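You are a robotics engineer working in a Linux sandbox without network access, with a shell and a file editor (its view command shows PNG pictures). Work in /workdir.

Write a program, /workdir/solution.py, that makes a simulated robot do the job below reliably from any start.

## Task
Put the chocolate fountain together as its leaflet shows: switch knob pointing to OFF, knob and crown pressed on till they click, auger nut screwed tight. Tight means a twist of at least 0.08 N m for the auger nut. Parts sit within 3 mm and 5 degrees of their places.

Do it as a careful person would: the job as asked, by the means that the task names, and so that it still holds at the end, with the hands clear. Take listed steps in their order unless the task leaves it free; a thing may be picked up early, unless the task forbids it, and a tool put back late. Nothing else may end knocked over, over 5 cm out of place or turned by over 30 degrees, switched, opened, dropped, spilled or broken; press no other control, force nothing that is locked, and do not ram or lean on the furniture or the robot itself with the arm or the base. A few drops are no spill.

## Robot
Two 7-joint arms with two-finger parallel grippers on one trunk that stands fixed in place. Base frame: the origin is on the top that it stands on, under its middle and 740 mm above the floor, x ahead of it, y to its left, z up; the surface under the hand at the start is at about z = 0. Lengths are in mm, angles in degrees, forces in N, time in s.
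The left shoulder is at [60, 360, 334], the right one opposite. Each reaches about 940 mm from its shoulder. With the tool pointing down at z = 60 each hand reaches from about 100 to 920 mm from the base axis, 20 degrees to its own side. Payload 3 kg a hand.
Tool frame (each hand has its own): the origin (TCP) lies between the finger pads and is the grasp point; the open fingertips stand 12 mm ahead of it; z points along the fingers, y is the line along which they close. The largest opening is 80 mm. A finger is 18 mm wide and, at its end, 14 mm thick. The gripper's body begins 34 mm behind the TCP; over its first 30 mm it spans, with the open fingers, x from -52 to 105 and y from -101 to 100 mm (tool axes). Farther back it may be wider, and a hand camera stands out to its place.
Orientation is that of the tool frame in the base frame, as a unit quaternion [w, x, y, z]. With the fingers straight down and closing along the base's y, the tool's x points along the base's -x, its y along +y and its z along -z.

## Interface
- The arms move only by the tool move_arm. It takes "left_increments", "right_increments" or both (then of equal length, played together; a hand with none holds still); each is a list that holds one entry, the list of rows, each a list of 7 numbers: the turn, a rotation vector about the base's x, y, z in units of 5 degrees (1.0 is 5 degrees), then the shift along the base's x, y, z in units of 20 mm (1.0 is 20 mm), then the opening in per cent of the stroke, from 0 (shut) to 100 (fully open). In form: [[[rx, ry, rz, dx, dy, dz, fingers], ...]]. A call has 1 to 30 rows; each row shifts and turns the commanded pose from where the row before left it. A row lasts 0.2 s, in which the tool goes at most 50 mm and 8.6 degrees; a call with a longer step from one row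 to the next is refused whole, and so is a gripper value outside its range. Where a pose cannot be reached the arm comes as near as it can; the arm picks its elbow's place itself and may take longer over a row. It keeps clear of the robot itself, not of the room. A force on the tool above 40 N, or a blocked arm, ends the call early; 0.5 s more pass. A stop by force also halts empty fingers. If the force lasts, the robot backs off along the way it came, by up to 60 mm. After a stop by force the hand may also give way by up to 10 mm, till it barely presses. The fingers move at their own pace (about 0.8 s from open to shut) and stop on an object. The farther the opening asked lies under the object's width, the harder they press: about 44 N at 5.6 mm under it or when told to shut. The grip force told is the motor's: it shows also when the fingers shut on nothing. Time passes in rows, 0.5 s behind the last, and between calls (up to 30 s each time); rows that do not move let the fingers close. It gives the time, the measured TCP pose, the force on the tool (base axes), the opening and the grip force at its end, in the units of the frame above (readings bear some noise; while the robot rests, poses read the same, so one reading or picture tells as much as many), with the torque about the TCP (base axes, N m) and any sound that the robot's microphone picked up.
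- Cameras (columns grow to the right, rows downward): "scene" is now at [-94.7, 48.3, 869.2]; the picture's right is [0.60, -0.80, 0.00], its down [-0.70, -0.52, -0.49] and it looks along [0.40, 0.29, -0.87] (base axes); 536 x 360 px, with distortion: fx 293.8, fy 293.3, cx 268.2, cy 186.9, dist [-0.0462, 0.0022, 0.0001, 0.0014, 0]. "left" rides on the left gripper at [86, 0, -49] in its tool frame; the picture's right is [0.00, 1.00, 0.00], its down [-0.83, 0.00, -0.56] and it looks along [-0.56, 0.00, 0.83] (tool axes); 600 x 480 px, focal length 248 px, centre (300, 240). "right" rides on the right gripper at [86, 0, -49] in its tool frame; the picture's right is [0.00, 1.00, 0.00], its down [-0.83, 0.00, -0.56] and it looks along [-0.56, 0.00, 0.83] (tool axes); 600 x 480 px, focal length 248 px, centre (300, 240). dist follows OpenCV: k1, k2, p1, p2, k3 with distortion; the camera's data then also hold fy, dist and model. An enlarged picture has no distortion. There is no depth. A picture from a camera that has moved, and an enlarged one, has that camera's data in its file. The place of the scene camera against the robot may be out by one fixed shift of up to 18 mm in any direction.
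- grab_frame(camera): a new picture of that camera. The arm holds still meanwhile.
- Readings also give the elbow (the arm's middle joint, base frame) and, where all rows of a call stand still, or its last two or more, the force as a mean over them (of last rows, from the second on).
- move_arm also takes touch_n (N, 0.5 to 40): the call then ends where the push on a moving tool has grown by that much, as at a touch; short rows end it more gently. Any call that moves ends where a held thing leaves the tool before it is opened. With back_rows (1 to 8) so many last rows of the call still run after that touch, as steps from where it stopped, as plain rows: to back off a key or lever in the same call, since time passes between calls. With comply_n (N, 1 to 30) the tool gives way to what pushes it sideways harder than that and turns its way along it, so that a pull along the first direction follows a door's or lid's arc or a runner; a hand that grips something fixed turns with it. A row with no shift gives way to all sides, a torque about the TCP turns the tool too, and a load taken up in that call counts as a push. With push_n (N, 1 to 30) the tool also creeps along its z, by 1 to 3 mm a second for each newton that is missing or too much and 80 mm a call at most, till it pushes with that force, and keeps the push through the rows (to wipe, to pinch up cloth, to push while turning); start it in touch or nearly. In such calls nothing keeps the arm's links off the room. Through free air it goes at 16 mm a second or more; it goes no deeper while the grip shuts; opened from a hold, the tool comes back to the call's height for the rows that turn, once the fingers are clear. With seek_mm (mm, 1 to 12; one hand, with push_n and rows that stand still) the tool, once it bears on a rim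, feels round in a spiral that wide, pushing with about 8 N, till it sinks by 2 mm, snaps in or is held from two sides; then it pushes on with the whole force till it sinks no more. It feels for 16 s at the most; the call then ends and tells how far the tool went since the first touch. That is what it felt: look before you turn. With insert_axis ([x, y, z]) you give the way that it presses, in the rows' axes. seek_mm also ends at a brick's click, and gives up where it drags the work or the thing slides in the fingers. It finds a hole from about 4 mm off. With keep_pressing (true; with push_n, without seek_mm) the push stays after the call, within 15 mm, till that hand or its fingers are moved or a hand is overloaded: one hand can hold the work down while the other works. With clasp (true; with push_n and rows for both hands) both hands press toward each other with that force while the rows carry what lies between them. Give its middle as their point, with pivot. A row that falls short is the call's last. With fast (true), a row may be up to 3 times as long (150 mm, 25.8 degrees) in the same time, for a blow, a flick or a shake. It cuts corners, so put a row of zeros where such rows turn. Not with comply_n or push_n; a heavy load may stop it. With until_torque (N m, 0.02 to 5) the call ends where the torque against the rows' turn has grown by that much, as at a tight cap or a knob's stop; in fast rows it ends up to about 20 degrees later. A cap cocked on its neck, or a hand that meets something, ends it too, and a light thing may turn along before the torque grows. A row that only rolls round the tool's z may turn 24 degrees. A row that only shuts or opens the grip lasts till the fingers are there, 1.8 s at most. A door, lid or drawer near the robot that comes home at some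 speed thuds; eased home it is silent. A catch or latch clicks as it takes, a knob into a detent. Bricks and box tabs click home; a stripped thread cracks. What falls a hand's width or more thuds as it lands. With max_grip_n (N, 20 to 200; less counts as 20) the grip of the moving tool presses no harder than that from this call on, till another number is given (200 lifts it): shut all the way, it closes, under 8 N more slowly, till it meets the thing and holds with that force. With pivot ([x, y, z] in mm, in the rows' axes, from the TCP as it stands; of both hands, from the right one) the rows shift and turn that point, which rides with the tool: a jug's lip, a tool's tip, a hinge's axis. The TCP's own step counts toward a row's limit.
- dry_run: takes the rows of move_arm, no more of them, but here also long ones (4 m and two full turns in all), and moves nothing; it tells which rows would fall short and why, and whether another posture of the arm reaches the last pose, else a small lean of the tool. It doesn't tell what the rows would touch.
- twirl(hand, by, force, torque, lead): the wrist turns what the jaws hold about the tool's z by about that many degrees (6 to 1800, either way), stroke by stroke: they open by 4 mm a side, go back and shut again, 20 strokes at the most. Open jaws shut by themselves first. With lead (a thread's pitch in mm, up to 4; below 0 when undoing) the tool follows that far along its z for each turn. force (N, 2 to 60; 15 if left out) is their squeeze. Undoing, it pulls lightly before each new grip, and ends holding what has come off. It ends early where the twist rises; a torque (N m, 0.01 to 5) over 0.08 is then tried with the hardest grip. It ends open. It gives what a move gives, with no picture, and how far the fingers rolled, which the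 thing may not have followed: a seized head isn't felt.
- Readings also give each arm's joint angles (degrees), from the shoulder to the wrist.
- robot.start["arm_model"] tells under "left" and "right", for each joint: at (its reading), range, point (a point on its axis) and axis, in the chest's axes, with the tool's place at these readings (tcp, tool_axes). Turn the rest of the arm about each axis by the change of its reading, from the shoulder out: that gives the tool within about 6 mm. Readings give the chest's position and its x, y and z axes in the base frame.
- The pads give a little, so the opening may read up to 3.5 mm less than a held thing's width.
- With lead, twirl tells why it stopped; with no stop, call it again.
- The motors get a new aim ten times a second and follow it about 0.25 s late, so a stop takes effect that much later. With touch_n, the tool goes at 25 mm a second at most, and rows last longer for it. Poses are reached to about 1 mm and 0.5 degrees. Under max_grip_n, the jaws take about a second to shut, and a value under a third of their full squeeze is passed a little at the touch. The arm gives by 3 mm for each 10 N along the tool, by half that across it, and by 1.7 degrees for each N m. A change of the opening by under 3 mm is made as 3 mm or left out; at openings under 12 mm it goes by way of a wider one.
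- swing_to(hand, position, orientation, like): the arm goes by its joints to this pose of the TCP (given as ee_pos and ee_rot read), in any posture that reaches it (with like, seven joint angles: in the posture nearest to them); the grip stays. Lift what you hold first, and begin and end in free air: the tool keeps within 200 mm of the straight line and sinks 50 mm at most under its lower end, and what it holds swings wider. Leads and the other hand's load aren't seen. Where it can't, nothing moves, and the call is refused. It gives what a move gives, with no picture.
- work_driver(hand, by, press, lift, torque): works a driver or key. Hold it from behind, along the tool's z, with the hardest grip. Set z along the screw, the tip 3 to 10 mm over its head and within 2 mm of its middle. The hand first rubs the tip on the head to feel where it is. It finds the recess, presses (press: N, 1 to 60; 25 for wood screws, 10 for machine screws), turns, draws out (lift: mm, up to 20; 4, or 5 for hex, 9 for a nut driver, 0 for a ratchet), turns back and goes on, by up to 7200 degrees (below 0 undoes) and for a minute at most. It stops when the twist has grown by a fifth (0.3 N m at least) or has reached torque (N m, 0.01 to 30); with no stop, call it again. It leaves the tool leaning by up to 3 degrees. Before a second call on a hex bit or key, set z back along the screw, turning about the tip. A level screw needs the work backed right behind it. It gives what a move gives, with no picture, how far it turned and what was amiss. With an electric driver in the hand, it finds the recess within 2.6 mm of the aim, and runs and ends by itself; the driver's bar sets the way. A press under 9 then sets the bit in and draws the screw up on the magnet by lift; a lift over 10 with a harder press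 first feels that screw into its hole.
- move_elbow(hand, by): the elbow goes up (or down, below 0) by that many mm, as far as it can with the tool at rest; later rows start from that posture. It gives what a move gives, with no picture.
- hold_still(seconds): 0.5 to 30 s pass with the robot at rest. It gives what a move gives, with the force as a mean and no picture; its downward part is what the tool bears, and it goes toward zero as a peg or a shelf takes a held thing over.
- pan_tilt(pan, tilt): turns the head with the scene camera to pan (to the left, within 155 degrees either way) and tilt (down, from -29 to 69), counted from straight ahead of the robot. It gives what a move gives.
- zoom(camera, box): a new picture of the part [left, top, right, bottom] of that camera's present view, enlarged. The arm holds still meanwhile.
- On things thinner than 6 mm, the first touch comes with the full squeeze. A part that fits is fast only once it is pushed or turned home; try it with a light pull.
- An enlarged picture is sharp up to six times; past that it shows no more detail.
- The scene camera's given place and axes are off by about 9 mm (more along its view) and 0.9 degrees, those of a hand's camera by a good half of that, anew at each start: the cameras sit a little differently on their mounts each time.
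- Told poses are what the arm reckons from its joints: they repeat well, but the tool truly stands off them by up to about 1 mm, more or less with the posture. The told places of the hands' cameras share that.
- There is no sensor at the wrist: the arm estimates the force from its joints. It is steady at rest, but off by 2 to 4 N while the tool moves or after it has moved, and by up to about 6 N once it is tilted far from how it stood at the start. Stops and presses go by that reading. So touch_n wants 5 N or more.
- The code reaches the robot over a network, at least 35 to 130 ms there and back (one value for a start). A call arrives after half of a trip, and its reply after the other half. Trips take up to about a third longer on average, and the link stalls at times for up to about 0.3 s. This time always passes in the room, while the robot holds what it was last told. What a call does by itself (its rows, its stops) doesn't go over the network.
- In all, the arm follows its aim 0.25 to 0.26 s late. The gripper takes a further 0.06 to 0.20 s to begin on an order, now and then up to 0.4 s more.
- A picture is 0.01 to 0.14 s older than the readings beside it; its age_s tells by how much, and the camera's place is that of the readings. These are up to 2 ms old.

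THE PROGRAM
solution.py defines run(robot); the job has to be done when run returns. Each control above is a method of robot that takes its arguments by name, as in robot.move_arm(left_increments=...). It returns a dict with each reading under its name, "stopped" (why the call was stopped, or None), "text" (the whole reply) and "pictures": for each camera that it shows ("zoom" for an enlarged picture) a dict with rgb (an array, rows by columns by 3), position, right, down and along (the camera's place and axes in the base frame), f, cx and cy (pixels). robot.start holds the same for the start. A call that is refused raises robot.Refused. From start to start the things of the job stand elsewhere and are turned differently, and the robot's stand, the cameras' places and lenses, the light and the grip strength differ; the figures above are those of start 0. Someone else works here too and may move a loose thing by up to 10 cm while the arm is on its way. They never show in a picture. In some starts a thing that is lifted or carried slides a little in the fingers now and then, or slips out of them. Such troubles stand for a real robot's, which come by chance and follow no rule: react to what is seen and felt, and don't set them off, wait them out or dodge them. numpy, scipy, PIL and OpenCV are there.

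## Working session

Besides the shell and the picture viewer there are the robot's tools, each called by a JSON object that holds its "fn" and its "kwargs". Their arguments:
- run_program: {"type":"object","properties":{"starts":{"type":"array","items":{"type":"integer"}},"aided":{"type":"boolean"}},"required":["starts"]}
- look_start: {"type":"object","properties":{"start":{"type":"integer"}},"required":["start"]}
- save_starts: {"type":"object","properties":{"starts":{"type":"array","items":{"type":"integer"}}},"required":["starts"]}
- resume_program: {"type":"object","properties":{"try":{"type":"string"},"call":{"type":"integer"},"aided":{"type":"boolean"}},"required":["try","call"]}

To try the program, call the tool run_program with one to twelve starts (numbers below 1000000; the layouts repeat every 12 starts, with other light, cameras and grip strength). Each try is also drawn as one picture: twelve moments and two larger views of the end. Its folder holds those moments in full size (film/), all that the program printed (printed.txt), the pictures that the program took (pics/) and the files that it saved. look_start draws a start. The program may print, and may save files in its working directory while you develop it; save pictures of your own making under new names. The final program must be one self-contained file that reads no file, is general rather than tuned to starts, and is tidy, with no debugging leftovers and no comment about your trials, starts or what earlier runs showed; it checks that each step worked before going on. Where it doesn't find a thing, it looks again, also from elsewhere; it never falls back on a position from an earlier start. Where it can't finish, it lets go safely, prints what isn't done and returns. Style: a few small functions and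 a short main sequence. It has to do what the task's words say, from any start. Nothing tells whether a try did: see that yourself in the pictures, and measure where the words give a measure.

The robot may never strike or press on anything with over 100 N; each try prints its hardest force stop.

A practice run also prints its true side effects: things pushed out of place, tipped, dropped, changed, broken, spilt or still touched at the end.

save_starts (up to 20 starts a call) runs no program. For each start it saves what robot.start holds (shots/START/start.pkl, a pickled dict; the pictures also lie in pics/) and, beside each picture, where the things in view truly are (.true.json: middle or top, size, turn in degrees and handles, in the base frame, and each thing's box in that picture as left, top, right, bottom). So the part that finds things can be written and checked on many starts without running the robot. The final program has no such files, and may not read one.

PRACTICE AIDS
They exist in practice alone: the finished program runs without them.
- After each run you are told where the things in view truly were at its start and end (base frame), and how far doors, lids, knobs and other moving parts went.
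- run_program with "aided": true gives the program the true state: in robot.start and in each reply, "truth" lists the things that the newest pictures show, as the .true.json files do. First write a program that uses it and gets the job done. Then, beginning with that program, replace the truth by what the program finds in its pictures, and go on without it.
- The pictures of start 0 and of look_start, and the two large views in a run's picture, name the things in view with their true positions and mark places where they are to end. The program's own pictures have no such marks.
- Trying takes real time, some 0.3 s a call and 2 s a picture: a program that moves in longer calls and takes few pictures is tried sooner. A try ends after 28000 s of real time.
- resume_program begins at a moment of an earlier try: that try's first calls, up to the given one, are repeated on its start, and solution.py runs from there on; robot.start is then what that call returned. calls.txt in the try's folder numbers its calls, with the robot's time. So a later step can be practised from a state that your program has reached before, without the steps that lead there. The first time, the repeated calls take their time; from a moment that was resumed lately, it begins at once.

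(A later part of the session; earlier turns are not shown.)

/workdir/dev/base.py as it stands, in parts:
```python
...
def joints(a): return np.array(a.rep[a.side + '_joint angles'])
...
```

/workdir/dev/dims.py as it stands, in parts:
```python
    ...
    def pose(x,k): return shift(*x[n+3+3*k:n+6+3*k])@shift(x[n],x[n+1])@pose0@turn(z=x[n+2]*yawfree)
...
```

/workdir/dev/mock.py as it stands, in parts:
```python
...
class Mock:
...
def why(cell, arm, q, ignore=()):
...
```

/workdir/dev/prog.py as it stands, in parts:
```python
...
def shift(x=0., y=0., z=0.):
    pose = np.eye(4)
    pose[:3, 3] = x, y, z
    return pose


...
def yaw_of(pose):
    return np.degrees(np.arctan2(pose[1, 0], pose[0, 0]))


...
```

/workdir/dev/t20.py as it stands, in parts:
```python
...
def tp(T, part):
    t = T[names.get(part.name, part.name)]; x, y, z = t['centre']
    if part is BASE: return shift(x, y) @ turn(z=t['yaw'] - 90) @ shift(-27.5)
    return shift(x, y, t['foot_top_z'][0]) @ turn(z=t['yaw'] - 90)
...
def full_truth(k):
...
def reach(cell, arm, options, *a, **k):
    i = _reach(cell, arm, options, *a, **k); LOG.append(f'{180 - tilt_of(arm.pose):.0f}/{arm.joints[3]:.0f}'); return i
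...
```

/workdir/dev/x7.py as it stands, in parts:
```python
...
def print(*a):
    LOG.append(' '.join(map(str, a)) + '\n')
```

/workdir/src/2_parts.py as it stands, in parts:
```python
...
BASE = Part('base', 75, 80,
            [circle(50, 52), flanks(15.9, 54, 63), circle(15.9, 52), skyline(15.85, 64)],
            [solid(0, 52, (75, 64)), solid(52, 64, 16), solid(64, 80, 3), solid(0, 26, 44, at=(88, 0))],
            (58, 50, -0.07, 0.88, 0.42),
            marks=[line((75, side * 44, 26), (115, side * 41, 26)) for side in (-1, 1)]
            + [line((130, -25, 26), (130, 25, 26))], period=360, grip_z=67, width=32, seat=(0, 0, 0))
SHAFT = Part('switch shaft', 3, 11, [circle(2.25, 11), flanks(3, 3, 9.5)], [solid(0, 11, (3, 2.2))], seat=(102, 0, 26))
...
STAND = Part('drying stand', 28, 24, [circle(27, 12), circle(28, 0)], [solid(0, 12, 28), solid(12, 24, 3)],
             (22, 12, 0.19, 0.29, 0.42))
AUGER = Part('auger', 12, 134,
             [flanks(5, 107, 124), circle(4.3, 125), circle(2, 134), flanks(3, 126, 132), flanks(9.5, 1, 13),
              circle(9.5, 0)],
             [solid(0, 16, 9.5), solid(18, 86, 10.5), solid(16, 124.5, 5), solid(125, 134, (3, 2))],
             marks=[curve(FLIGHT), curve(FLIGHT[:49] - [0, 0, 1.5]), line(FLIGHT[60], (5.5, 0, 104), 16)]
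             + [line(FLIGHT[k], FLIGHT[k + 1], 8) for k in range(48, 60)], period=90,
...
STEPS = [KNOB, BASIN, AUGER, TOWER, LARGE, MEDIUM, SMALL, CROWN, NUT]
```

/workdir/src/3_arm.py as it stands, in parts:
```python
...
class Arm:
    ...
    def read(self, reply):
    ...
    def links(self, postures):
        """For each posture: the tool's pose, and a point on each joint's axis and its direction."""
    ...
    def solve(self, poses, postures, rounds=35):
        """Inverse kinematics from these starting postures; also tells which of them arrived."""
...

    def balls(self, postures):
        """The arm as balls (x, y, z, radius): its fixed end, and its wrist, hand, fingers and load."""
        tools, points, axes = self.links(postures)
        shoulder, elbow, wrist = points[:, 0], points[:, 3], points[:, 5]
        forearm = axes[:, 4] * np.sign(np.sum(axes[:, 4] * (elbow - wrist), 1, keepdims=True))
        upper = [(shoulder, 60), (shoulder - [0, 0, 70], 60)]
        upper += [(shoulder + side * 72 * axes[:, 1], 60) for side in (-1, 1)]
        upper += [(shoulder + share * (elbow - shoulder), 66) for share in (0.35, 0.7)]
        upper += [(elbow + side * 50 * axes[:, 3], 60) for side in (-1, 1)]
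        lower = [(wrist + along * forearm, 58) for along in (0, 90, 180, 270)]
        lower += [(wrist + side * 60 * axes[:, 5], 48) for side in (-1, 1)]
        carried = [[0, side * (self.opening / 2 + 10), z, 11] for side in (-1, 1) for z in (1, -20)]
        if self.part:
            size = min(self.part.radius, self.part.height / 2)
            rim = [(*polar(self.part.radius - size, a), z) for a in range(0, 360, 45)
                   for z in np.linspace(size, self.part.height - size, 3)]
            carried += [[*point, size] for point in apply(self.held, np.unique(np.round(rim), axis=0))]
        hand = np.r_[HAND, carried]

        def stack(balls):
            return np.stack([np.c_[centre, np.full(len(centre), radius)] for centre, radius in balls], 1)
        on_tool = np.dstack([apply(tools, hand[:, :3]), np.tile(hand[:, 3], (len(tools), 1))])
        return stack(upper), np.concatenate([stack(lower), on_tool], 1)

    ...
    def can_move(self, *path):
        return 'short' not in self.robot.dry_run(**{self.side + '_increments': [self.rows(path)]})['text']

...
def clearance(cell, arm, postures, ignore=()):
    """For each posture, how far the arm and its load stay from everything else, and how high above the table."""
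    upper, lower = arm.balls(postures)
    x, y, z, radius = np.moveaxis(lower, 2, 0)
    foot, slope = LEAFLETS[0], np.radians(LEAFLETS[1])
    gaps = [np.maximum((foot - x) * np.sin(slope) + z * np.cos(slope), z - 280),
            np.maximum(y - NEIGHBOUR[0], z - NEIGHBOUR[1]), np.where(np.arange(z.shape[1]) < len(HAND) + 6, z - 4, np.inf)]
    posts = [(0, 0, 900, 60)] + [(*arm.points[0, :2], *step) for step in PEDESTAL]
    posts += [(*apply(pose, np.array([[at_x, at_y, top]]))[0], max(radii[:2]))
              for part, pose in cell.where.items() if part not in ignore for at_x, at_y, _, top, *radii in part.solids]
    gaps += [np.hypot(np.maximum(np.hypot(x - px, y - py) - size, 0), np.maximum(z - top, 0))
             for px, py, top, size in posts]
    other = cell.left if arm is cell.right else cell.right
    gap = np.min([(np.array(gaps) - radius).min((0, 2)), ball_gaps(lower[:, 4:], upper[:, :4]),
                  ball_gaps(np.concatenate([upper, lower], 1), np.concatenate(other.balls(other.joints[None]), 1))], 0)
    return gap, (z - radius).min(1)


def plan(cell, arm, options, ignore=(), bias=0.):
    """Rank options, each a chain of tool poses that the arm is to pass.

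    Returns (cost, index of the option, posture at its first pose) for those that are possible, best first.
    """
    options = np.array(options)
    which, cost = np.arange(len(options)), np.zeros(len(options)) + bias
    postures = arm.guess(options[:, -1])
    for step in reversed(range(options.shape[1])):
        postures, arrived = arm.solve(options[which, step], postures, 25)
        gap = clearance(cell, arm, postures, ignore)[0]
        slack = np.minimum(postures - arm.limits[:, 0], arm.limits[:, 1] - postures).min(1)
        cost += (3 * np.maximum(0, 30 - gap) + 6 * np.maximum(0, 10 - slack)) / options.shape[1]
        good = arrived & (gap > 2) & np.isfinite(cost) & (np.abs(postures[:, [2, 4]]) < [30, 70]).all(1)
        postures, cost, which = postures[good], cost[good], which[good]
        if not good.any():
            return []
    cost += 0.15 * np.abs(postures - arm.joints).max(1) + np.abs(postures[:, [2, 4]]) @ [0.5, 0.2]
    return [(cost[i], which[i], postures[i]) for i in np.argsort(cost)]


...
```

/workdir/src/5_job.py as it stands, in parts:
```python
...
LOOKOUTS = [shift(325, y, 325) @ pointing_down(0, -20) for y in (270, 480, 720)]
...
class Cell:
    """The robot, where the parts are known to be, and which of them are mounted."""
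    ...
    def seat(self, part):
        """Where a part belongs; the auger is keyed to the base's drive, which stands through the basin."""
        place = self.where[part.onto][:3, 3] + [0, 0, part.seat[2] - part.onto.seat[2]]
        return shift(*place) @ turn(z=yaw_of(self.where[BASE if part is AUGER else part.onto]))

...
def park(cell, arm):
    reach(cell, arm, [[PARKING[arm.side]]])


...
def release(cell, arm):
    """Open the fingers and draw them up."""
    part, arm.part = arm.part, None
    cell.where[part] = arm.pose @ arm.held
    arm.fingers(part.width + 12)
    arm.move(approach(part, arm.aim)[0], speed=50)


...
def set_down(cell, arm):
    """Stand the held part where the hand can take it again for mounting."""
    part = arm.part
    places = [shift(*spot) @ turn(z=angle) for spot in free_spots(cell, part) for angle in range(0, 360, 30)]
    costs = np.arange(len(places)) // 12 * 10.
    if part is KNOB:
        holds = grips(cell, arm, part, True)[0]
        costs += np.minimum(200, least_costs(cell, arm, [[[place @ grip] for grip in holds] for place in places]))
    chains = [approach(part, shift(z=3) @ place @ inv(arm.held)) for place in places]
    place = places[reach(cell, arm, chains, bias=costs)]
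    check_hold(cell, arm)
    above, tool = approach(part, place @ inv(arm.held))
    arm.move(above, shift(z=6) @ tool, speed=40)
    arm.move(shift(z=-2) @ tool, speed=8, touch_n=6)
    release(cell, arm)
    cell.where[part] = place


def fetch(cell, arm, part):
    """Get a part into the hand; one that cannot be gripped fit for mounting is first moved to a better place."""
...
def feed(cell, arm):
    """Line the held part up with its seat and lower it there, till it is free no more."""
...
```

```bash
cd /workdir; cat dev/dbg.py dev/x7.py dev/x9.py dev/build.sh dev/log.sh; cat dev/mock.py dev/t20.py
```

```text
# ================================================================ development hooks
import pickle, time, traceback, os
np.set_printoptions(precision=2, suppress=True, linewidth=190)


class Rec:
    """Counts calls, remembers truth and picture metadata."""

    quiet = False

    def __init__(s, robot, n=0):
        s.real, s.n, s.start, s.Refused, s.T, s.meta, s.last, s.t = robot, n, robot.start, robot.Refused, {}, [], robot.start, 0
        s.note(robot.start)

    def note(s, rep):
        t = rep.get('truth') or []
        for thing in (t['things'] if isinstance(t, dict) else t):
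            s.T[thing['name']] = thing
        s.t = rep.get('t', s.t)

    def __getattr__(s, name):
        def call(**kw):
            try:
                rep = getattr(s.real, name)(**kw)
            except s.Refused as e:
                if not s.quiet: print(f'[{s.n}] {name} REFUSED {e}', np.round(kw.get('position', [])), np.round(kw.get('like', [])))
                raise
            s.n += 1
            s.note(rep)
            if name == 'dry_run' and 'short' in rep['text']:
                print(rep['text'][:400])
            if 'left_ee_pos' in rep:
                s.last = rep
            if rep.get('pictures'):
                s.meta.append(dict(n=s.n, side=kw.get('camera'), key=list(rep['pictures'])[0], truth=rep.get('truth'),
                                   gap={k: s.last[k + '_finger_gap'] for k in ('left', 'right')}))
            extra = {k: v for k, v in rep.items() if k not in s.start and k not in ('truth', 'pictures', 'taken')
                     and not any(w in k for w in ('mean force', 'joints allow', 'of its own', 'times', 'stops so far'))}
            if name != 'dry_run' and (rep.get('stopped') or extra or name == 'twirl'):
                extra = {k: v for k, v in extra.items() if not k.startswith('stopped')}
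                print(f'[{s.n}] t={s.t} {name} stopped={str(rep.get("stopped")).replace("the force on the tool changed by as much as was asked", "TOUCH").split("; the commanded")[0]} z={rep.get("left_ee_pos")} F={rep.get("left_wrist_force")} gap={rep.get("left_finger_gap")} {extra}')
            return rep
        return call


def true_pose(rec, part):
    t = rec.T[{'base': 'fountain base', 'basin': 'steel basin'}.get(part.name, part.name)]
    x, y, z = t['centre']
    if part is BASE:
        return shift(x, y) @ turn(z=t['yaw'] - 90) @ shift(-27.5)
    return shift(x, y, t['foot_top_z'][0]) @ turn(z=t['yaw'] - 90) @ shift(9. * (part is TOWER))


REC = None
_fit = fit
FITS = []


def fit(view, part, pose, ranges, leeway, scene, pivot=np.eye(4)):
    t0 = time.time()
    out, share = _fit(view, part, pose, ranges, leeway, scene, pivot)
    d, r = difference(pose, out)
    FITS.append(dict(k=len(REC.meta) - 1, part=part.name, pose=pose, out=out, ranges=ranges, leeway=leeway, pivot=pivot,
                     scene={p.name: v for p, v in scene.items()}, camera=view.camera, tool=view.tool, share=share))
    if view.focal > 249 or pivot[2, 2] < 0:
        inhand = pivot[2, 2] < 0
        h = inv(view.tool) @ out
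        print(f'[{REC.n}] t={REC.t} fit#{len(FITS) - 1} {part.name}{" HELD" if inhand else ""} at {out[:3, 3]} yaw {yaw_of(out):.1f} tilt {tilt_of(out):.1f} '
              f'moved {d} {r} share {share:.2f} ({time.time() - t0:.1f}s)')
    return out, share


_reach = reach


_route = route
GOAL = [None]
ALL_REACH = False


def route(cell, arm, goal):
    GOAL[0] = goal
    way = _route(cell, arm, goal)
    if way is None:
        print('   no route to', goal.round())
    return way


def reach(cell, arm, options, ignore=(), bias=0.):
    t0 = time.time()
    i = _reach(cell, arm, options, ignore, bias)
    d, r = difference(arm.aim, arm.pose)
    if len(options[0]) > 1 or ALL_REACH:
        print(f'[{REC.n}] t={REC.t} reach {arm.pose[:3, 3].round()} lean {180 - tilt_of(arm.pose):.0f} q {arm.joints.round()} plan-q {(GOAL[0] - arm.joints).round()} err {norm(d):.1f}/{norm(r):.1f} ({time.time() - t0:.1f}s)')
    return i


BY_NAME = {p.name: p for p in list(globals().values()) if isinstance(p, Part)}


def checkpoint(cell, tag):
    arms = {a.side: {k: (v.name if isinstance(v, Part) else v) for k, v in vars(a).items() if k != 'robot'} for a in (cell.left, cell.right)}
    start = {k: v for k, v in REC.start.items() if k != 'truth'}
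    state = dict(arms=arms, where={p.name: v for p, v in cell.where.items()}, mounted=[p.name for p in cell.mounted],
                 views=[{k: (x.astype(np.float16) if getattr(x, 'ndim', 0) == 3 else x) for k, x in vars(v).items()} for v in cell.views], start=start, T=REC.T, n=REC.n)
    pickle.dump(state, open(f'ck_{tag}.pkl', 'wb'))
    print(f'=== checkpoint {tag} after call {REC.n} t={REC.t}')


def begin(robot, path=None):
    global REC
    REC = Rec(robot)
    if path is None:
        return Cell(REC)
    state = pickle.load(open(path, 'rb'))
    REC.start, REC.T, REC.n = state['start'], state['T'], state['n']
    cell = Cell(REC)
    for a in (cell.left, cell.right):
        vars(a).update(state['arms'][a.side])
        a.part = BY_NAME.get(a.part)
    cell.where = {BY_NAME[k]: v for k, v in state['where'].items()}
    cell.mounted = [BY_NAME[k] for k in state['mounted']]
    for v in state['views']:
        view = View.__new__(View)
        vars(view).update({k: (x.astype(np.float32) if getattr(x, 'ndim', 0) == 3 else x) for k, x in v.items()})
        cell.views.append(view)
    return cell


def finish(cell):
    print('t', REC.t, 'calls', REC.n)
    pickle.dump(dict(meta=REC.meta, fits=FITS, mount={a.side: a.mount for a in (cell.left, cell.right)},
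                     cal={a.side: a.correction for a in (cell.left, cell.right)}), open('meta.pkl', 'wb'))


def tell(part):
    t = REC.T.get({'base': 'fountain base', 'basin': 'steel basin'}.get(part.name, part.name))
    if t: print('TRUE', part.name, t['centre'], t['foot_top_z'], 'yaw', t['yaw'], 'tilt', t['tilt'])


_feed = feed
CKS = True


def feed(cell, arm):
    if CKS: checkpoint(cell, arm.part.name.replace(' ', '_') + '_held')
    _feed(cell, arm)
    print('   fed', arm.part.name, (arm.pose @ arm.held - cell.seat(arm.part))[:3, 3], arm.force)
    if CKS and arm.part in (CROWN, NUT): checkpoint(cell, arm.part.name.replace(' ', '_') + '_fed')


_verify = verify


def verify(cell, arm, part):
    try:
        _verify(cell, arm, part)
    finally:
        tell(part)
    checkpoint(cell, part.name.replace(' ', '_') + '_done')


_survey = survey


def survey(cell, wanted):
    try:
        _survey(cell, wanted)
    finally:
        tell(wanted)
        print('   survey:', {p.name: cell.where[p][:2, 3].round().astype(int).tolist() for p in (BASE, wanted) if p in cell.where}, 'missing', [p.name for p in STEPS if p not in cell.where])


_run, _Cell = run, Cell


def run(robot):
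    global Cell
    cell = begin(robot)
    Cell = lambda robot: cell
    try:
        _run(robot)
    except Exception:
        traceback.print_exc()
    finish(cell)
    open('log.txt', 'w').write(''.join(LOG))
    sys.stdout.write(''.join(l for l in LOG if l.startswith(('Trouble', 'Not done', 't ')))[-600:])


import sys
LOG = []


def print(*a):
    LOG.append(' '.join(map(str, a)) + '\n')


def run(robot):
    cell = begin(robot, open('/workdir/dev/ck.txt').read().strip())
    try:
        arm = cell.left
        global survey, fetch
        for part in STEPS:
            if part in cell.mounted:
                continue
            for k in range(2):
                try:
                    if arm.part:
                        keep = survey, fetch
                        survey = fetch = lambda *a: None
                        try:
                            install(cell, arm, part)
                        finally:
                            survey, fetch = keep
                    else:
                        install(cell, arm, part)
                    break
                except Stuck as e:
                    print('STUCK', e); tell(part)
                    if arm.part or k or 'expected' in str(e) and part in cell.where and cell.where[part][2, 3] > 20:
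                        raise
            tell(part)
            checkpoint(cell, part.name.replace(' ', '_') + '_done')
    except Exception:
        traceback.print_exc()
    finish(cell)
#!/bin/bash
# dev/build.sh [extra dev files...] : concatenates the sources (and dev files) into solution.py
cd /workdir
cat src/[0-9]*.py "$@" > solution.py
cat src/[0-9]*.py > dev/prog.py
python3 -m pyflakes solution.py 2>/dev/null; python3 -c "import ast;ast.parse(open('solution.py').read())"; wc -l solution.py
#!/bin/bash
# compact view of a run's prints
d=$(ls -d /workdir/runs/$1* | head -1)
cat $d/log.txt $d/printed.txt 2>/dev/null | grep -v "^left\|^right\|^chest\|^head" | grep -v "${2:-reach \[\|=== check}" | cut -c1-200
import pickle, json, glob, sys, time, numpy as np
sys.path.insert(0, '/workdir/dev')
import prog as P
from scipy.spatial.transform import Rotation
np.set_printoptions(precision=1, suppress=True, linewidth=170)
class Mock:
    class Refused(Exception): pass
    def __init__(s, k):
        s.start = pickle.load(open(f'/workdir/shots/{k}/start.pkl', 'rb'))
        s.state = dict(s.start); s.kin = {side: P.Arm(s, side) for side in ('left', 'right')}; s.calls = 0; s.verbose = True
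    def put(s, side, pose, q):
        x, y, z, w = Rotation.from_matrix(pose[:3, :3]).as_quat()
        s.state.update({side + '_ee_pos': pose[:3, 3].tolist(), side + '_ee_rot': [w, x, y, z], side + '_joint angles': list(q)})
        s.kin[side].read(s.state); s.calls += 1
        return dict(s.state)
    def swing_to(s, hand, position, orientation, like):
        pose = P.shift(*position); w, x, y, z = orientation; pose[:3, :3] = Rotation.from_quat([x, y, z, w]).as_matrix()
        if s.verbose: print('  swing', hand, np.array(position), np.array(like))
        return s.put(hand, pose, like)
    def play(s, kw):
        side = 'left' if 'left_increments' in kw else 'right'; a = s.kin[side]; pose, q, ok = a.pose.copy(), a.joints[None], True
        for r in kw[side + '_increments'][0]:
            pose[:3, :3] = P.turn(*np.array(r[:3]) * 5)[:3, :3] @ pose[:3, :3]; pose[:3, 3] += np.array(r[3:6]) * 20
            q, arr = a.solve(pose[None], q, 6); ok &= bool(arr[0])
        return side, pose, q[0], ok
    def dry_run(s, **kw): return {'text': 'in reach' if s.play(kw)[3] else 'short'}
    def move_arm(s, **kw): return s.put(*s.play(kw)[:3])
def truth(k):
    T = {}
    for f in glob.glob(f'/workdir/shots/{k}/pics/*.true.json'):
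        for t in json.load(open(f))['things']: T[t['name']] = t
    return T
BY = {p.name: p for p in vars(P).values() if isinstance(p, P.Part)}
def restore(path, k=0):
    st = pickle.load(open(path, 'rb')); r = Mock(k); r.start = st['start']; r.state = dict(r.start)
    r.kin = {side: P.Arm(r, side) for side in ('left', 'right')}
    c = P.Cell(r)
    for a in (c.left, c.right):
        vars(a).update(st['arms'][a.side]); a.part = BY.get(a.part); r.put(a.side, a.pose, a.joints)
    c.where = {BY[k]: v for k, v in st['where'].items()}; c.mounted = [BY[k] for k in st['mounted']]
    for v in st['views']:
        view = P.View.__new__(P.View); vars(view).update({k: (x.astype(np.float32) if getattr(x, 'ndim', 0) == 3 else x) for k, x in v.items()}); c.views.append(view)
    return r, c
def why(cell, arm, q, ignore=()):
    upper, lower = arm.balls(q[None]); x, y, z, radius = np.moveaxis(lower[0], 1, 0); out = {}
    foot, slope = P.LEAFLETS[0], np.radians(P.LEAFLETS[1])
    G = {'leaf': np.maximum((foot - x) * np.sin(slope) + z * np.cos(slope), z - 280), 'neigh': np.maximum(y - P.NEIGHBOUR[0], z - P.NEIGHBOUR[1]),
         'table': np.where(np.arange(len(z)) < len(P.HAND) + 6, z - 4, np.inf)}
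    posts = [('trunk', 0, 0, 900, 60)] + [(f'ped{i}', *arm.points[0, :2], *step) for i, step in enumerate(P.PEDESTAL)]
    posts += [(f'{part.name}{i}', *P.apply(pose, np.array([[at_x, at_y, top]]))[0], max(radii[:2]))
              for part, pose in cell.where.items() if part not in ignore for i, (at_x, at_y, _, top, *radii) in enumerate(part.solids)]
    for n, px, py, top, size in posts: G[n] = np.hypot(np.maximum(np.hypot(x - px, y - py) - size, 0), np.maximum(z - top, 0))
    res = [(round(float((g - radius).min()), 1), n, int((g - radius).argmin()) - 6) for n, g in G.items()]
    other = cell.left if arm is cell.right else cell.right
    res += [(round(float(P.ball_gaps(lower[:, 4:], upper[:, :4])[0]), 1), 'own', 0),
            (round(float(P.ball_gaps(np.concatenate([upper, lower], 1), np.concatenate(other.balls(other.joints[None]), 1))[0]), 1), 'other', 0)]
    return sorted(res)[:3]
# planner-only walk through the job on the true layouts
from mock import *
from prog import *
import prog
names = {'base': 'fountain base', 'basin': 'steel basin'}
def tp(T, part):
    t = T[names.get(part.name, part.name)]; x, y, z = t['centre']
    if part is BASE: return shift(x, y) @ turn(z=t['yaw'] - 90) @ shift(-27.5)
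    return shift(x, y, t['foot_top_z'][0]) @ turn(z=t['yaw'] - 90)
import glob, pickle
def full_truth(k):
    T = truth(k)
    run = {0: '009_start0'}.get(k, f'010_start{k + 12}')
    m = pickle.load(open(f'/workdir/runs/{run}/meta.pkl', 'rb'))
    m = m['meta'] if isinstance(m, dict) else m
    for e in m[:3]:
        t = e.get('truth') or []
        for thing in (t['things'] if isinstance(t, dict) else t): T.setdefault(thing['name'], thing)
    return T
prog.examine = lambda *a, **k: None
prog.check_hold = lambda *a: None
prog.free_spots = lambda cell, part: [s for s in (np.array(v, float) for v in ([80, 780, 0], [20, 760, 0], [130, 750, 0], [60, 850, 0], [140, 850, 0]))
        if cell.room()[norm(SPOTS - s, axis=1).argmin()] > part.radius + 30]
def fingers(s, o, **k):
    s.opening = o; s.gap = s.next_gap
Arm.fingers = fingers
_reach = prog.reach
LOG = []
def reach(cell, arm, options, *a, **k):
    i = _reach(cell, arm, options, *a, **k); LOG.append(f'{180 - tilt_of(arm.pose):.0f}/{arm.joints[3]:.0f}'); return i
prog.reach = reach
if __name__ == '__main__':
  for k in map(int, sys.argv[1:]):
    r = Mock(k); r.verbose = False; r.state['stopped'] = None; c = Cell(r); T = full_truth(k); arm = c.left
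    for part in (BASE, *STEPS):
        c.where[part] = tp(T, part)
    c.where[SHAFT] = c.where[BASE] @ shift(*SHAFT.seat); c.where[STAND] = c.where[AUGER] @ shift(z=-12)
    park(c, c.right); reach(c, arm, [[LOOKOUTS[0]]])
    print(k, 'base r', norm(c.where[BASE][:2, 3] - [60, 360]).round())
    arm.next_gap = 31; make_room(c, arm); c.where[SHAFT] = c.where[BASE] @ shift(*SHAFT.seat); print('   base', c.where[BASE][:3, 3], LOG)
    for part in STEPS:
        t0 = time.time(); LOG.clear(); arm.next_gap = part.width - 1
        try:
            fetch(c, arm, part); feed(c, arm); release(c, arm)
        except Stuck as e:
            LOG.append('FAIL ' + str(e)); arm.part = None
        c.where[part] = c.seat(part); c.mounted.append(part)
        print('  ', part.name, LOG, f'{time.time() - t0:.0f}s', flush=True)
        reach(c, arm, [[LOOKOUTS[1]]])
```

View /workdir/start0/pics/000_scene.png

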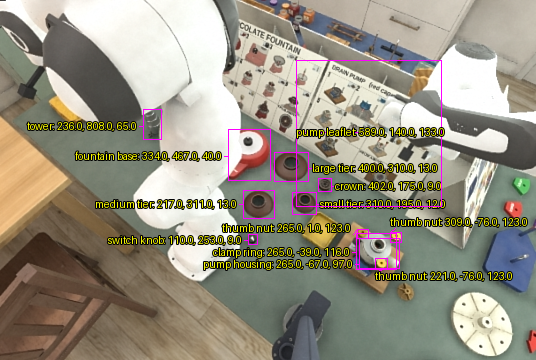

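```bash
cd /workdir; python3 - <<'E'
import re
p='src/3_arm.py'; s=open(p).read()
s=s.replace("    def balls(self, postures):\n","    def balls(self, postures, ignore=()):\n")
s=s.replace("        if self.part:\n            size = min","        if self.part and self.part not in ignore:\n            size = min")
s=s.replace("    upper, lower = arm.balls(postures)\n    x, y, z, radius","    upper, lower = arm.balls(postures, ignore)\n    x, y, z, radius")
s=s.replace("""    options = np.array(options)
    which, cost""","""    if not len(options):
        return []
    options = np.array(options)
    which, cost""")
open(p,'w').write(s)
p='src/5_job.py'; s=open(p).read()
s=s.replace("[[[place @ grip] for grip in holds] for place in places]))","[[[place @ grip] for grip in holds] for place in places], [part]))")
open(p,'w').write(s)
E
dev/build.sh dev/dbg.py dev/x7.py; cd dev; export OMP_NUM_THREADS=1 OPENBLAS_NUM_THREADS=1; (timeout 550 python3 t20.py 8 1 0 2 4 5 > /tmp/a.txt 2>&1 &  timeout 550 python3 t20.py 6 3 7 9 10 11 > /tmp/b.txt 2>&1; wait); cat /tmp/a.txt /tmp/b.txt
```

```text
1185 solution.py
8 base r 304.0
   base [372. 482.   0.] ['0/143', '20/148', '19/160', '19/160']
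   switch knob ['48/164', '48/164', '48/128', '31/140', '31/140', '31/160'] 20s
   basin ['8/138', '8/138', '8/163'] 1s
   auger ['8/164', '8/164', '8/154'] 2s
   tower ['0/153', '0/153', '0/143'] 1s
   large tier ['0/161', '0/149'] 1s
   medium tier ['41/165', 'FAIL the left arm cannot reach the place'] 34s
   small tier ['19/160', '19/140'] 1s
   crown ['0/154', '0/157'] 1s
   auger nut ['19/167', '19/138', '0/151', '0/158'] 2s
1 base r 334.0
   base [372.4 478.1   0. ] ['19/167', '19/138', '0/151', '0/158', '20/150', '0/143', '20/149']
   switch knob ['48/163', '48/163', '48/128', '31/149', '31/149', 'FAIL the left arm cannot reach the place'] 33s
   basin ['8/137', '8/137', '8/163'] 1s
   auger ['8/156', '8/155', '8/153'] 1s
   tower ['19/160', '19/160', '19/130'] 1s
   large tier ['8/160', '8/143'] 1s
   medium tier ['41/166', 'FAIL the left arm cannot reach the place'] 33s
   small tier ['19/160', '19/140'] 1s
   crown ['0/154', '0/157'] 1s
   auger nut ['55/164', '55/108', '0/151', '0/158'] 1s
0 base r 320.0
   base [361.5 466.    0. ] ['55/164', '55/108', '0/151', '0/158', '20/150', '0/143', '20/148']
   switch knob ['55/163', '55/164', 'FAIL the left arm cannot reach the place'] 21s
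   basin ['8/138', '8/138', '8/165'] 1s
   auger ['8/164', '8/164', '8/156'] 1s
   tower ['8/135', '8/135', '8/140'] 1s
   large tier ['19/152', '19/139'] 1s
   medium tier ['48/163', '48/129', '8/146', '8/148'] 20s
   small tier ['19/160', '19/143'] 1s
   crown ['8/150', '8/154'] 1s
   auger nut ['31/165', '31/129', '0/151', '0/160'] 1s
2 base r 342.0
   base [384.5 466.5   0. ] ['31/165', '31/129', '0/151', '0/160', '20/150', '0/143', '20/151']
   switch knob ['31/168', '31/168', '31/131', '31/136', '31/136', '31/160'] 6s
   basin ['8/140', '8/140', '8/162'] 1s
   auger ['8/164', '8/164', '8/154'] 1s
   tower ['0/124', '0/124', '0/143'] 1s
   large tier ['0/164', '0/151'] 2s
   medium tier ['48/165', '48/132', '0/151', '0/150'] 15s
   small tier ['19/160', '19/139'] 1s
   crown ['0/146', '0/157'] 1s
   auger nut ['41/167', '41/120', '0/149', '0/157'] 1s
4 base r 339.0
   base [378.3 476.1   0. ] ['41/167', '41/120', '0/149', '0/157', '20/150', '0/143', '20/148']
   switch knob ['55/162', '55/162', '55/110', '31/138', '31/138', '31/160'] 7s
   basin ['8/138', '8/138', '8/162'] 1s
   auger ['8/162', '8/162', '8/153'] 1s
   tower ['8/163', '8/163', '8/137'] 1s
   large tier ['0/160', '0/148'] 1s
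   medium tier ['41/164', '41/149', '0/152', '0/150'] 21s
   small tier ['19/159', '19/139'] 1s
   crown ['0/145', '0/155'] 1s
   auger nut ['31/164', '31/129', '0/151', '0/157'] 1s
5 base r 341.0
   base [382.5 471.4   0. ] ['31/164', '31/129', '0/151', '0/157', '20/150', '0/143', '20/148']
   switch knob ['55/162', '55/162', 'FAIL the left arm cannot reach the place'] 19s
   basin ['8/138', '8/138', '8/162'] 1s
   auger ['19/162', '19/162', '19/145'] 1s
   tower ['0/129', '0/129', '0/143'] 1s
   large tier ['0/162', '0/146'] 1s
Traceback (most recent call last):
  File "/workdir/dev/t20.py", line 49, in <module>
    reach(c, arm, [[LOOKOUTS[1]]])
    ~~~~~^^^^^^^^^^^^^^^^^^^^^^^^^
  File "/workdir/dev/t20.py", line 30, in reach
    i = _reach(cell, arm, options, *a, **k); LOG.append(f'{180 - tilt_of(arm.pose):.0f}/{arm.joints[3]:.0f}'); return i
  File "/workdir/dev/prog.py", line 441, in reach
    raise OutOfReach(f'the {arm.side} arm cannot reach the place')
prog.OutOfReach: the left arm cannot reach the place
6 base r 343.0
   base [381.4 479.1   0. ] ['0/143', '20/151']
   switch knob ['55/164', '55/164', '55/112', '19/149', '19/149', '19/169'] 8s
   basin ['8/139', '8/139', '8/161'] 1s
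   auger ['8/162', '8/162', '8/153'] 2s
   tower ['0/154', '0/154', '0/143'] 2s
   large tier ['0/165', '0/150'] 2s
   medium tier ['31/168', '31/132', '0/153', '0/154'] 37s
   small tier ['19/161', '19/139'] 1s
   crown ['0/157', '0/156'] 1s
   auger nut ['48/171', '48/114', '0/151', '0/157'] 2s
3 base r 344.0
   base [384.3 474.1   0. ] ['48/171', '48/114', '0/151', '0/157', '20/150', '0/143', '20/148']
   switch knob ['48/166', '48/166', 'FAIL the left arm cannot reach the place'] 23s
   basin ['8/138', '8/138', '8/161'] 1s
   auger ['19/159', '19/159', '19/144'] 1s
   tower ['0/158', '0/158', '0/153'] 2s
   large tier ['0/159', '0/147'] 1s
   medium tier ['48/164', 'FAIL the left arm cannot reach the place'] 26s
   small tier ['19/160', '19/138'] 1s
   crown ['0/149', '0/156'] 1s
   auger nut ['41/166', '41/120', '0/151', '0/157'] 2s
7 base r 332.0
   base [365.5 490.    0. ] ['41/166', '41/120', '0/151', '0/157', '20/150', '0/143', '20/149']
   switch knob ['41/164', '41/165', '41/120', '31/145', '31/145', '31/161'] 6s
   basin ['8/138', '8/138', '8/163'] 1s
   auger ['8/161', '8/161', '8/154'] 1s
   tower ['19/164', '19/164', '19/131'] 1s
   large tier ['19/155', '19/136'] 1s
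   medium tier ['55/163', '55/108', '8/146', '8/146'] 4s
   small tier ['19/163', '19/140'] 1s
   crown ['8/151', '8/152'] 1s
   auger nut ['41/166', '41/121', '0/151', '0/158'] 1s
9 base r 340.0
   base [378.5 479.5   0. ] ['41/166', '41/121', '0/151', '0/158', '20/150', '0/143', '20/148']
   switch knob ['31/166', '31/166', '31/136', '31/140', '31/140', '31/160'] 22s
   basin ['8/137', '8/137', '8/161'] 1s
   auger ['8/162', '8/162', '8/152'] 2s
   tower ['0/146', '0/146', '0/142'] 2s
   large tier ['0/160', '0/148'] 1s
   medium tier ['41/167', '41/121', '0/151', '0/150'] 8s
   small tier ['19/160', '19/139'] 1s
   crown ['0/150', '0/157'] 1s
   auger nut ['48/165', '48/114', '0/151', '0/157'] 1s
10 base r 343.0
   base [382.4 478.4   0. ] ['48/165', '48/114', '0/151', '0/157', '20/150', '0/143', '20/151']
   switch knob ['31/170', '31/170', '31/137', '31/136', '31/136', '31/159'] 5s
   basin ['8/138', '8/138', '8/161'] 1s
   auger ['19/168', '19/168', '19/145'] 1s
   tower ['0/140', '0/140', '0/143'] 1s
   large tier ['0/164', '0/151'] 2s
   medium tier ['41/166', 'FAIL the left arm cannot reach the place'] 27s
   small tier ['19/161', '19/139'] 1s
   crown ['0/151', '0/156'] 1s
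   auger nut ['0/170', '0/158'] 1s
11 base r 345.0
   base [382.5 481.5   0. ] ['0/170', '0/158', '20/150', '0/143', '20/149']
   switch knob ['31/160', '31/160', '31/129', '31/141', '31/141', '31/162'] 7s
   basin ['8/137', '8/137', '8/161'] 1s
   auger ['19/164', '19/164', '19/144'] 2s
   tower ['0/149', '0/149', '0/142'] 2s
   large tier ['0/160', '0/147'] 1s
   medium tier ['48/166', '48/140', '0/149', '0/149'] 7s
   small tier ['19/159', '19/138'] 1s
   crown ['0/150', '0/156'] 1s
   auger nut ['41/163', '41/120', '0/151', '0/156'] 1s
```

```bash
cd /workdir/dev; cat > t27.py <<'E'
from t20 import *
_route = prog.route
def route(cell, arm, goal):
    t0=time.time(); way = _route(cell, arm, goal)
    ends=np.array([arm.joints, goal])
    print('   route', arm.joints.round(), '->', goal.round(), 'gaps', clearance(cell, arm, ends), None if way is None else (len(way), arm.can_move(*arm.links(way)[0])), f'{time.time()-t0:.1f}s')
    if way is None: print('      ', why(cell, arm, arm.joints), why(cell, arm, goal), arm.links(ends)[0][:, 2, 2])
    return way
k=int(sys.argv[1]); name=sys.argv[2]
r = Mock(k); r.verbose = False; r.state['stopped'] = None; c = Cell(r); T = full_truth(k); arm = c.left
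for part in (BASE, *STEPS): c.where[part] = tp(T, part)
c.where[SHAFT] = c.where[BASE] @ shift(*SHAFT.seat); c.where[STAND] = c.where[AUGER] @ shift(z=-12)
park(c, c.right); reach(c, arm, [[LOOKOUTS[0]]])
prog.route = route
for part in STEPS:
    if name not in part.name:
        c.where[part] = c.seat(part); c.mounted.append(part); continue
    print(part.name, c.where[part][:3,3], yaw_of(c.where[part]))
    arm.next_gap = part.width - 1
    try:
        fetch(c, arm, part); feed(c, arm); release(c, arm)
    except Stuck as e: print('FAIL', e)
    break
E
export OMP_NUM_THREADS=1 OPENBLAS_NUM_THREADS=1; (python3 t27.py 0 knob > /tmp/a.txt 2>&1 & python3 t27.py 3 medium > /tmp/b.txt 2>&1; wait); cut -c1-220 /tmp/a.txt /tmp/b.txt
```

```text
switch knob [110. 253.   0.] -109.99999999999999
   route [-42. -55.  47. 148.  32.  97. -19.] -> [ 64.  11.  -1. 166.   2.  57.  -0.] gaps (array([51.4, 10.5]), array([313.1,  44.9])) (17, True) 0.1s
   route [-33. -40. 116. 163.  42.  73. -34.] -> [ 64.  11.  -1. 166.   2.  57.  -0.] gaps (array([-16.9,  10.5]), array([44.9, 44.9])) (18, True) 0.5s
   route [-35. -37. 117. 164.  40.  71. -32.] -> [-88.  32.   5. 121. -31.  78. -13.] gaps (array([-18.1,  43.9]), array([36.5, 39.5])) (17, False) 1.3s
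   route [-35. -37. 117. 164.  40.  71. -32.] -> [-93.  36.   2. 113. -11.  85.  -5.] gaps (array([-18.1,  43.9]), array([36.5, 39.5])) (17, False) 2.3s
   route [-35. -37. 117. 164.  40.  71. -32.] -> [-102.   27.   -3.  132.   54.   67.   20.] gaps (array([-18.1,  43.9]), array([36.5, 39.5])) (16, False) 1.2s
   route [-35. -37. 117. 164.  40.  71. -32.] -> [-109.   28.   -4.  131.   48.   70.   17.] gaps (array([-18.1,  43.9]), array([36.5, 39.5])) (17, False) 3.4s
   route [-35. -37. 117. 164.  40.  71. -32.] -> [-86.  39.   1. 108.  -6.  88.  -3.] gaps (array([-18.1,  20.1]), array([36.5, 39.5])) None 3.0s
       [(-18.1, 'trunk', -3), (1.9, 'ped0', 25), (16.4, 'neigh', 17)] [(20.1, 'tower1', 1), (23.2, 'tower0', 1), (23.6, 'tower2', 0)] [-0.6 -0.6]
   route [-35. -37. 117. 164.  40.  71. -32.] -> [-103.   33.   -5.  120.   27.   80.   12.] gaps (array([-18.1,  43.9]), array([36.5, 39.5])) (17, False) 2.5s
   route [-35. -37. 117. 164.  40.  71. -32.] -> [-81.  44.   2.  99. -27.  88. -17.] gaps (array([-18.1,  31.8]), array([36.5, 39.5])) (17, False) 1.4s
   route [-35. -37. 117. 164.  40.  71. -32.] -> [-88.  49.   1.  89.  -8.  97.  -5.] gaps (array([-18.1,  43.9]), array([36.5, 39.5])) None 3.1s
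       [(-18.1, 'trunk', -3), (1.9, 'ped0', 25), (16.4, 'neigh', 17)] [(43.9, 'table', 10), (69.7, 'tower2', 0), (72.1, 'tower1', 0)] [-0.6 -0.6]
FAIL the left arm cannot reach the place
medium tier [215. 317.   0.] -172.0
   route [-42. -55.  48. 148.  32.  97. -19.] -> [ 17.   7.   1. 164.  -4.  56.  -0.] gaps (array([51.1, 29.9]), array([313.1,  53.3])) (10, True) 0.1s
   route [-85. -24. 114. 163.  24.  60. -23.] -> [-88.  34.  -0. 114.   2.  80.   1.] gaps (array([13. , 60.8]), array([33., 36.])) None 3.5s
       [(13.0, 'ped0', 29), (28.0, 'ped1', 29), (29.9, 'basin3', 9)] [(60.8, 'table', 10), (96.9, 'drying stand0', 31), (117.9, 'drying stand1', 31)] [-0.7 -0.7]
   route [-85. -24. 114. 163.  24.  60. -23.] -> [-84.  32.   4. 117. -17.  78.  -9.] gaps (array([13. , 60.8]), array([33., 36.])) (17, False) 3.1s
   route [-85. -24. 114. 163.  24.  60. -23.] -> [-92.  31.  -4. 118.  20.  77.  11.] gaps (array([13. , 60.8]), array([33., 36.])) None 3.1s
       [(13.0, 'ped0', 29), (28.0, 'ped1', 29), (29.9, 'basin3', 9)] [(60.8, 'table', 10), (98.5, 'drying stand0', 29), (119.6, 'drying stand1', 29)] [-0.7 -0.7]
   route [-85. -24. 114. 163.  24.  60. -23.] -> [-79.  28.   4. 126. -36.  69. -18.] gaps (array([13. , 60.8]), array([33., 36.])) None 3.4s
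       [(13.0, 'ped0', 29), (28.0, 'ped1', 29), (29.9, 'basin3', 9)] [(60.8, 'table', 10), (90.4, 'drying stand0', 0), (97.9, 'drying stand1', 0)] [-0.7 -0.7]
   route [-85. -24. 114. 163.  24.  60. -23.] -> [-98.  26.  -3. 128.  39.  67.  20.] gaps (array([13. , 60.8]), array([33., 36.])) None 3.0s
       [(13.0, 'ped0', 29), (28.0, 'ped1', 29), (29.9, 'basin3', 9)] [(60.8, 'table', 10), (96.8, 'drying stand0', 29), (117.8, 'drying stand1', 29)] [-0.7 -0.7]
   route [-85. -24. 114. 163.  24.  60. -23.] -> [-95.  31.   1. 118.  -4.  78.  -2.] gaps (array([13. , 60.8]), array([33., 36.])) None 3.0s
       [(13.0, 'ped0', 29), (28.0, 'ped1', 29), (29.9, 'basin3', 9)] [(60.8, 'table', 10), (125.1, 'drying stand0', 30), (147.0, 'drying stand1', 30)] [-0.7 -0.7]
   route [-85. -24. 114. 163.  24.  60. -23.] -> [-73.  22.   1. 138. -58.  57. -23.] gaps (array([13. , 60.8]), array([33., 36.])) None 3.0s
       [(13.0, 'ped0', 29), (28.0, 'ped1', 29), (29.9, 'basin3', 9)] [(60.8, 'table', 10), (82.0, 'drying stand0', 0), (86.3, 'drying stand1', 0)] [-0.7 -0.7]
   route [-85. -24. 114. 163.  24.  60. -23.] -> [-102.   21.   -0.  140.   63.   55.   23.] gaps (array([13. , 60.8]), array([33., 36.])) None 3.0s
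       [(13.0, 'ped0', 29), (28.0, 'ped1', 29), (29.9, 'basin3', 9)] [(60.8, 'table', 10), (96.9, 'drying stand0', 27), (117.9, 'drying stand1', 27)] [-0.7 -0.7]
FAIL the left arm cannot reach the place
```

```bash
cd /workdir/dev; python3 - <<'E'
s=open('mock.py').read()
s=s.replace("""            q, arr = a.solve(pose[None], q, 6); ok &= bool(arr[0])
""","""            q = q.copy(); q[0, 2] *= 0.5
            q, arr = a.solve(pose[None], q, 10); ok &= bool(arr[0])
""")
open('mock.py','w').write(s)
E
export OMP_NUM_THREADS=1 OPENBLAS_NUM_THREADS=1; (timeout 550 python3 t20.py 8 1 0 2 4 5 > /tmp/a.txt 2>&1 &  timeout 550 python3 t20.py 6 3 7 9 10 11 > /tmp/b.txt 2>&1; wait); cat /tmp/a.txt /tmp/b.txt | grep -v "basin\|auger \[\|tower\|large\|small\|crown"; grep -c FAIL /tmp/a.txt /tmp/b.txt
```

```text
8 base r 304.0
   base [372. 482.   0.] ['0/143', '20/151', '19/161', '19/161']
   switch knob ['48/167', '48/167', '48/114', '31/156', '31/154', '31/159'] 8s
   medium tier ['41/166', 'FAIL the left arm cannot reach the place'] 23s
   auger nut ['19/167', '19/138', '0/151', '0/158'] 1s
1 base r 334.0
   base [372.4 478.1   0. ] ['19/167', '19/138', '0/151', '0/158', '20/150', '0/143', '20/151']
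   switch knob ['48/165', '48/165', '48/124', '31/144', '31/144', 'FAIL the left arm cannot reach the place'] 12s
   medium tier ['41/164', 'FAIL the left arm cannot reach the place'] 30s
   auger nut ['55/164', '55/108', '0/151', '0/158'] 1s
0 base r 320.0
   base [361.5 466.    0. ] ['55/164', '55/108', '0/151', '0/158', '20/150', '0/143', '20/151']
   switch knob ['55/166', '55/166', '55/122', '31/145', '31/145', 'FAIL the left arm cannot reach the place'] 16s
   medium tier ['48/165', 'FAIL the left arm cannot reach the place'] 44s
   auger nut ['31/165', '31/129', '0/151', '0/160'] 2s
2 base r 342.0
   base [384.5 466.5   0. ] ['31/165', '31/129', '0/151', '0/160', '20/150', '0/143', '20/151']
   switch knob ['31/168', '31/168', '31/131', '31/137', '31/137', '31/160'] 9s
   medium tier ['48/166', '48/131', '0/151', '0/151'] 18s
   auger nut ['41/168', '41/120', '0/151', '0/157'] 2s
4 base r 339.0
   base [378.3 476.1   0. ] ['41/168', '41/120', '0/151', '0/157', '20/150', '0/143', '20/151']
   switch knob ['55/164', '55/164', '55/107', '31/144', '31/144', '31/160'] 8s
   medium tier ['41/163', 'FAIL the left arm cannot reach the place'] 36s
   auger nut ['31/163', '31/129', '0/151', '0/157'] 2s
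5 base r 341.0
   base [382.5 471.4   0. ] ['31/163', '31/129', '0/151', '0/157', '20/150', '0/143', '20/151']
   switch knob ['55/165', '55/165', '55/108', '31/156', '31/154', '31/159'] 11s
   medium tier ['41/162', 'FAIL the left arm cannot reach the place'] 39s
   auger nut ['41/167', '41/121', '0/151', '0/157'] 2s
6 base r 343.0
   base [381.4 479.1   0. ] ['0/143', '20/151']
   switch knob ['55/164', '55/164', '55/112', '19/150', '19/150', '19/169'] 6s
   medium tier ['31/168', '31/133', '0/155', '0/150'] 21s
   auger nut ['48/171', '48/114', '0/151', '0/157'] 1s
3 base r 344.0
   base [384.3 474.1   0. ] ['48/171', '48/114', '0/151', '0/157', '20/150', '0/144', '20/151']
   switch knob ['48/170', '48/170', '48/107', '19/138', '19/138', '19/165'] 5s
   medium tier ['48/164', '48/117', '0/152', '0/150'] 8s
   auger nut ['41/166', '41/120', '0/151', '0/157'] 2s
7 base r 332.0
   base [365.5 490.    0. ] ['41/166', '41/120', '0/151', '0/157', '20/150', '0/144', '20/151']
   switch knob ['41/168', '41/168', '41/137', '31/131', '31/131', '31/161'] 5s
   medium tier ['55/164', '55/115', '8/146', '8/146'] 14s
   auger nut ['41/166', '41/121', '0/151', '0/159'] 1s
9 base r 340.0
   base [378.5 479.5   0. ] ['41/166', '41/121', '0/151', '0/159', '20/150', '0/143', '20/151']
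   switch knob ['31/168', '31/168', '31/138', '31/139', '31/139', 'FAIL the left arm cannot reach the place'] 15s
   medium tier ['41/167', '41/137', '0/151', '0/151'] 27s
   auger nut ['48/165', '48/114', '0/151', '0/157'] 2s
10 base r 343.0
   base [382.4 478.4   0. ] ['48/165', '48/114', '0/151', '0/157', '20/150', '0/143', '20/151']
   switch knob ['31/170', '31/170', '31/136', '31/137', '31/137', '31/159'] 6s
   medium tier ['41/166', '41/124', '0/155', '0/150'] 33s
   auger nut ['0/171', '0/158'] 1s
11 base r 345.0
   base [382.5 481.5   0. ] ['0/171', '0/158', '20/150', '0/144', '20/151']
   switch knob ['31/163', '31/163', '31/129', '31/154', '31/153', '31/161'] 8s
   medium tier ['48/165', '48/118', '0/155', '0/150'] 30s
   auger nut ['41/163', '41/120', '0/151', '0/157'] 2s
/tmp/a.txt:7
/tmp/b.txt:1
```

```bash
cd /workdir/dev; export OMP_NUM_THREADS=1 OPENBLAS_NUM_THREADS=1; (python3 t27.py 0 knob > /tmp/a.txt 2>&1 & python3 t27.py 4 medium > /tmp/b.txt 2>&1; wait); cut -c1-220 /tmp/a.txt /tmp/b.txt
```

```text
switch knob [110. 253.   0.] -109.99999999999999
   route [ -2. -37.  15. 151.  12.  86.   6.] -> [ 64.  11.  -1. 166.   2.  57.  -0.] gaps (array([131.3,  10.5]), array([313.1,  44.9])) (11, True) 0.1s
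   route [ 55.  11.   7. 166.  -1.  57.   2.] -> [ 64.  11.  -1. 166.   2.  57.  -0.] gaps (array([10.5, 10.5]), array([44.9, 44.9])) (2, True) 0.1s
   route [ 63.  11.   0. 166.   1.  57.   0.] -> [-88.  32.   5. 121. -31.  78. -13.] gaps (array([ 1.9, 43.9]), array([36.5, 39.5])) (18, True) 2.1s
   route [-83.  33.  -0. 121. -29.  77. -15.] -> [-106.   17.    3.  145.   52.   38.   29.] gaps (array([30.7, 31.8]), array([42.9, 44.6])) (14, True) 0.4s
   route [-103.   17.    0.  145.   53.   39.   29.] -> [-106.   17.    3.  145.   52.   38.   29.] gaps (array([31.8, 31.8]), array([44.6, 44.6])) (1, True) 0.0s
   route [-102.   17.   -1.  145.   53.   39.   29.] -> [-26.  -2.   6. 164. -15.  49. -10.] gaps (array([69.5, 22.5]), array([36.5, 74.5])) None 3.1s
       [(69.5, 'table', 10), (139.2, 'tower0', 12), (142.1, 'auger2', 13)] [(22.5, 'base0', 24), (34.3, 'base2', 10), (39.4, 'switch shaft0', 31)] [-0.9 -0.9]
   route [-102.   17.   -1.  145.   53.   39.   29.] -> [-26.  -2.   6. 164. -15.  49. -10.] gaps (array([69.5, 22.5]), array([36.5, 74.5])) None 4.4s
       [(69.5, 'table', 10), (139.2, 'tower0', 12), (142.1, 'auger2', 13)] [(22.5, 'base0', 24), (34.3, 'base2', 10), (39.4, 'switch shaft0', 31)] [-0.9 -0.9]
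   route [-102.   17.   -1.  145.   53.   39.   29.] -> [-26.  -2.   6. 164. -15.  49. -10.] gaps (array([69.5, 22.5]), array([36.5, 74.5])) None 4.1s
       [(69.5, 'table', 10), (139.2, 'tower0', 12), (142.1, 'auger2', 13)] [(22.5, 'base0', 24), (34.3, 'base2', 10), (39.4, 'switch shaft0', 31)] [-0.9 -0.9]
FAIL the left arm cannot reach the place
medium tier [263. 315.   0.] -170.0
   route [ -2. -37.  15. 151.  12.  85.   6.] -> [ 16.   6.   6. 163. -19.  52.  -5.] gaps (array([131.4,  31.5]), array([313.1,  53.1])) (7, True) 0.1s
   route [ 22.   6.   0. 163. -18.  51.  -5.] -> [-87.  29.  -2. 121.   6.  71.   3.] gaps (array([32.7, 69.3]), array([33., 36.])) None 4.3s
       [(32.7, 'basin3', 8), (35.5, 'basin2', 8), (51.6, 'large tier1', 8)] [(69.3, 'table', 10), (135.8, 'drying stand0', 31), (158.0, 'drying stand1', 31)] [-0.8 -0.8]
   route [ 22.   6.   0. 163. -18.  51.  -5.] -> [-87.  28.   5. 122. -14.  70.  -7.] gaps (array([32.7, 69.3]), array([33., 36.])) None 3.2s
       [(32.7, 'basin3', 8), (35.5, 'basin2', 8), (51.6, 'large tier1', 8)] [(69.3, 'table', 10), (136.8, 'drying stand0', 31), (152.5, 'drying stand1', 0)] [-0.8 -0.8]
   route [ 22.   6.   0. 163. -18.  51.  -5.] -> [-81.  25.   3. 129. -31.  63. -18.] gaps (array([32.7, 69.3]), array([33., 36.])) None 3.1s
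       [(32.7, 'basin3', 8), (35.5, 'basin2', 8), (51.6, 'large tier1', 8)] [(69.3, 'table', 10), (113.1, 'drying stand0', 0), (124.2, 'drying stand1', 0)] [-0.8 -0.8]
   route [ 22.   6.   0. 163. -18.  51.  -5.] -> [-92.  27.  -3. 125.  23.  67.  14.] gaps (array([32.7, 69.3]), array([33., 36.])) (15, True) 2.0s
   route [-95.  27.  -0. 125.  22.  66.  15.] -> [-87.  15.   0. 146.   1.  27.   2.] gaps (array([29.7, 29.3]), array([51.1, 50.7])) (7, True) 0.1s
   route [-87.  15.  -0. 146.   1.  27.   2.] -> [-20. -16.  -0. 145.   0.  59.   3.] gaps (array([91.2, 41.9]), array([ 33. , 237.5])) (14, True) 0.1s
```

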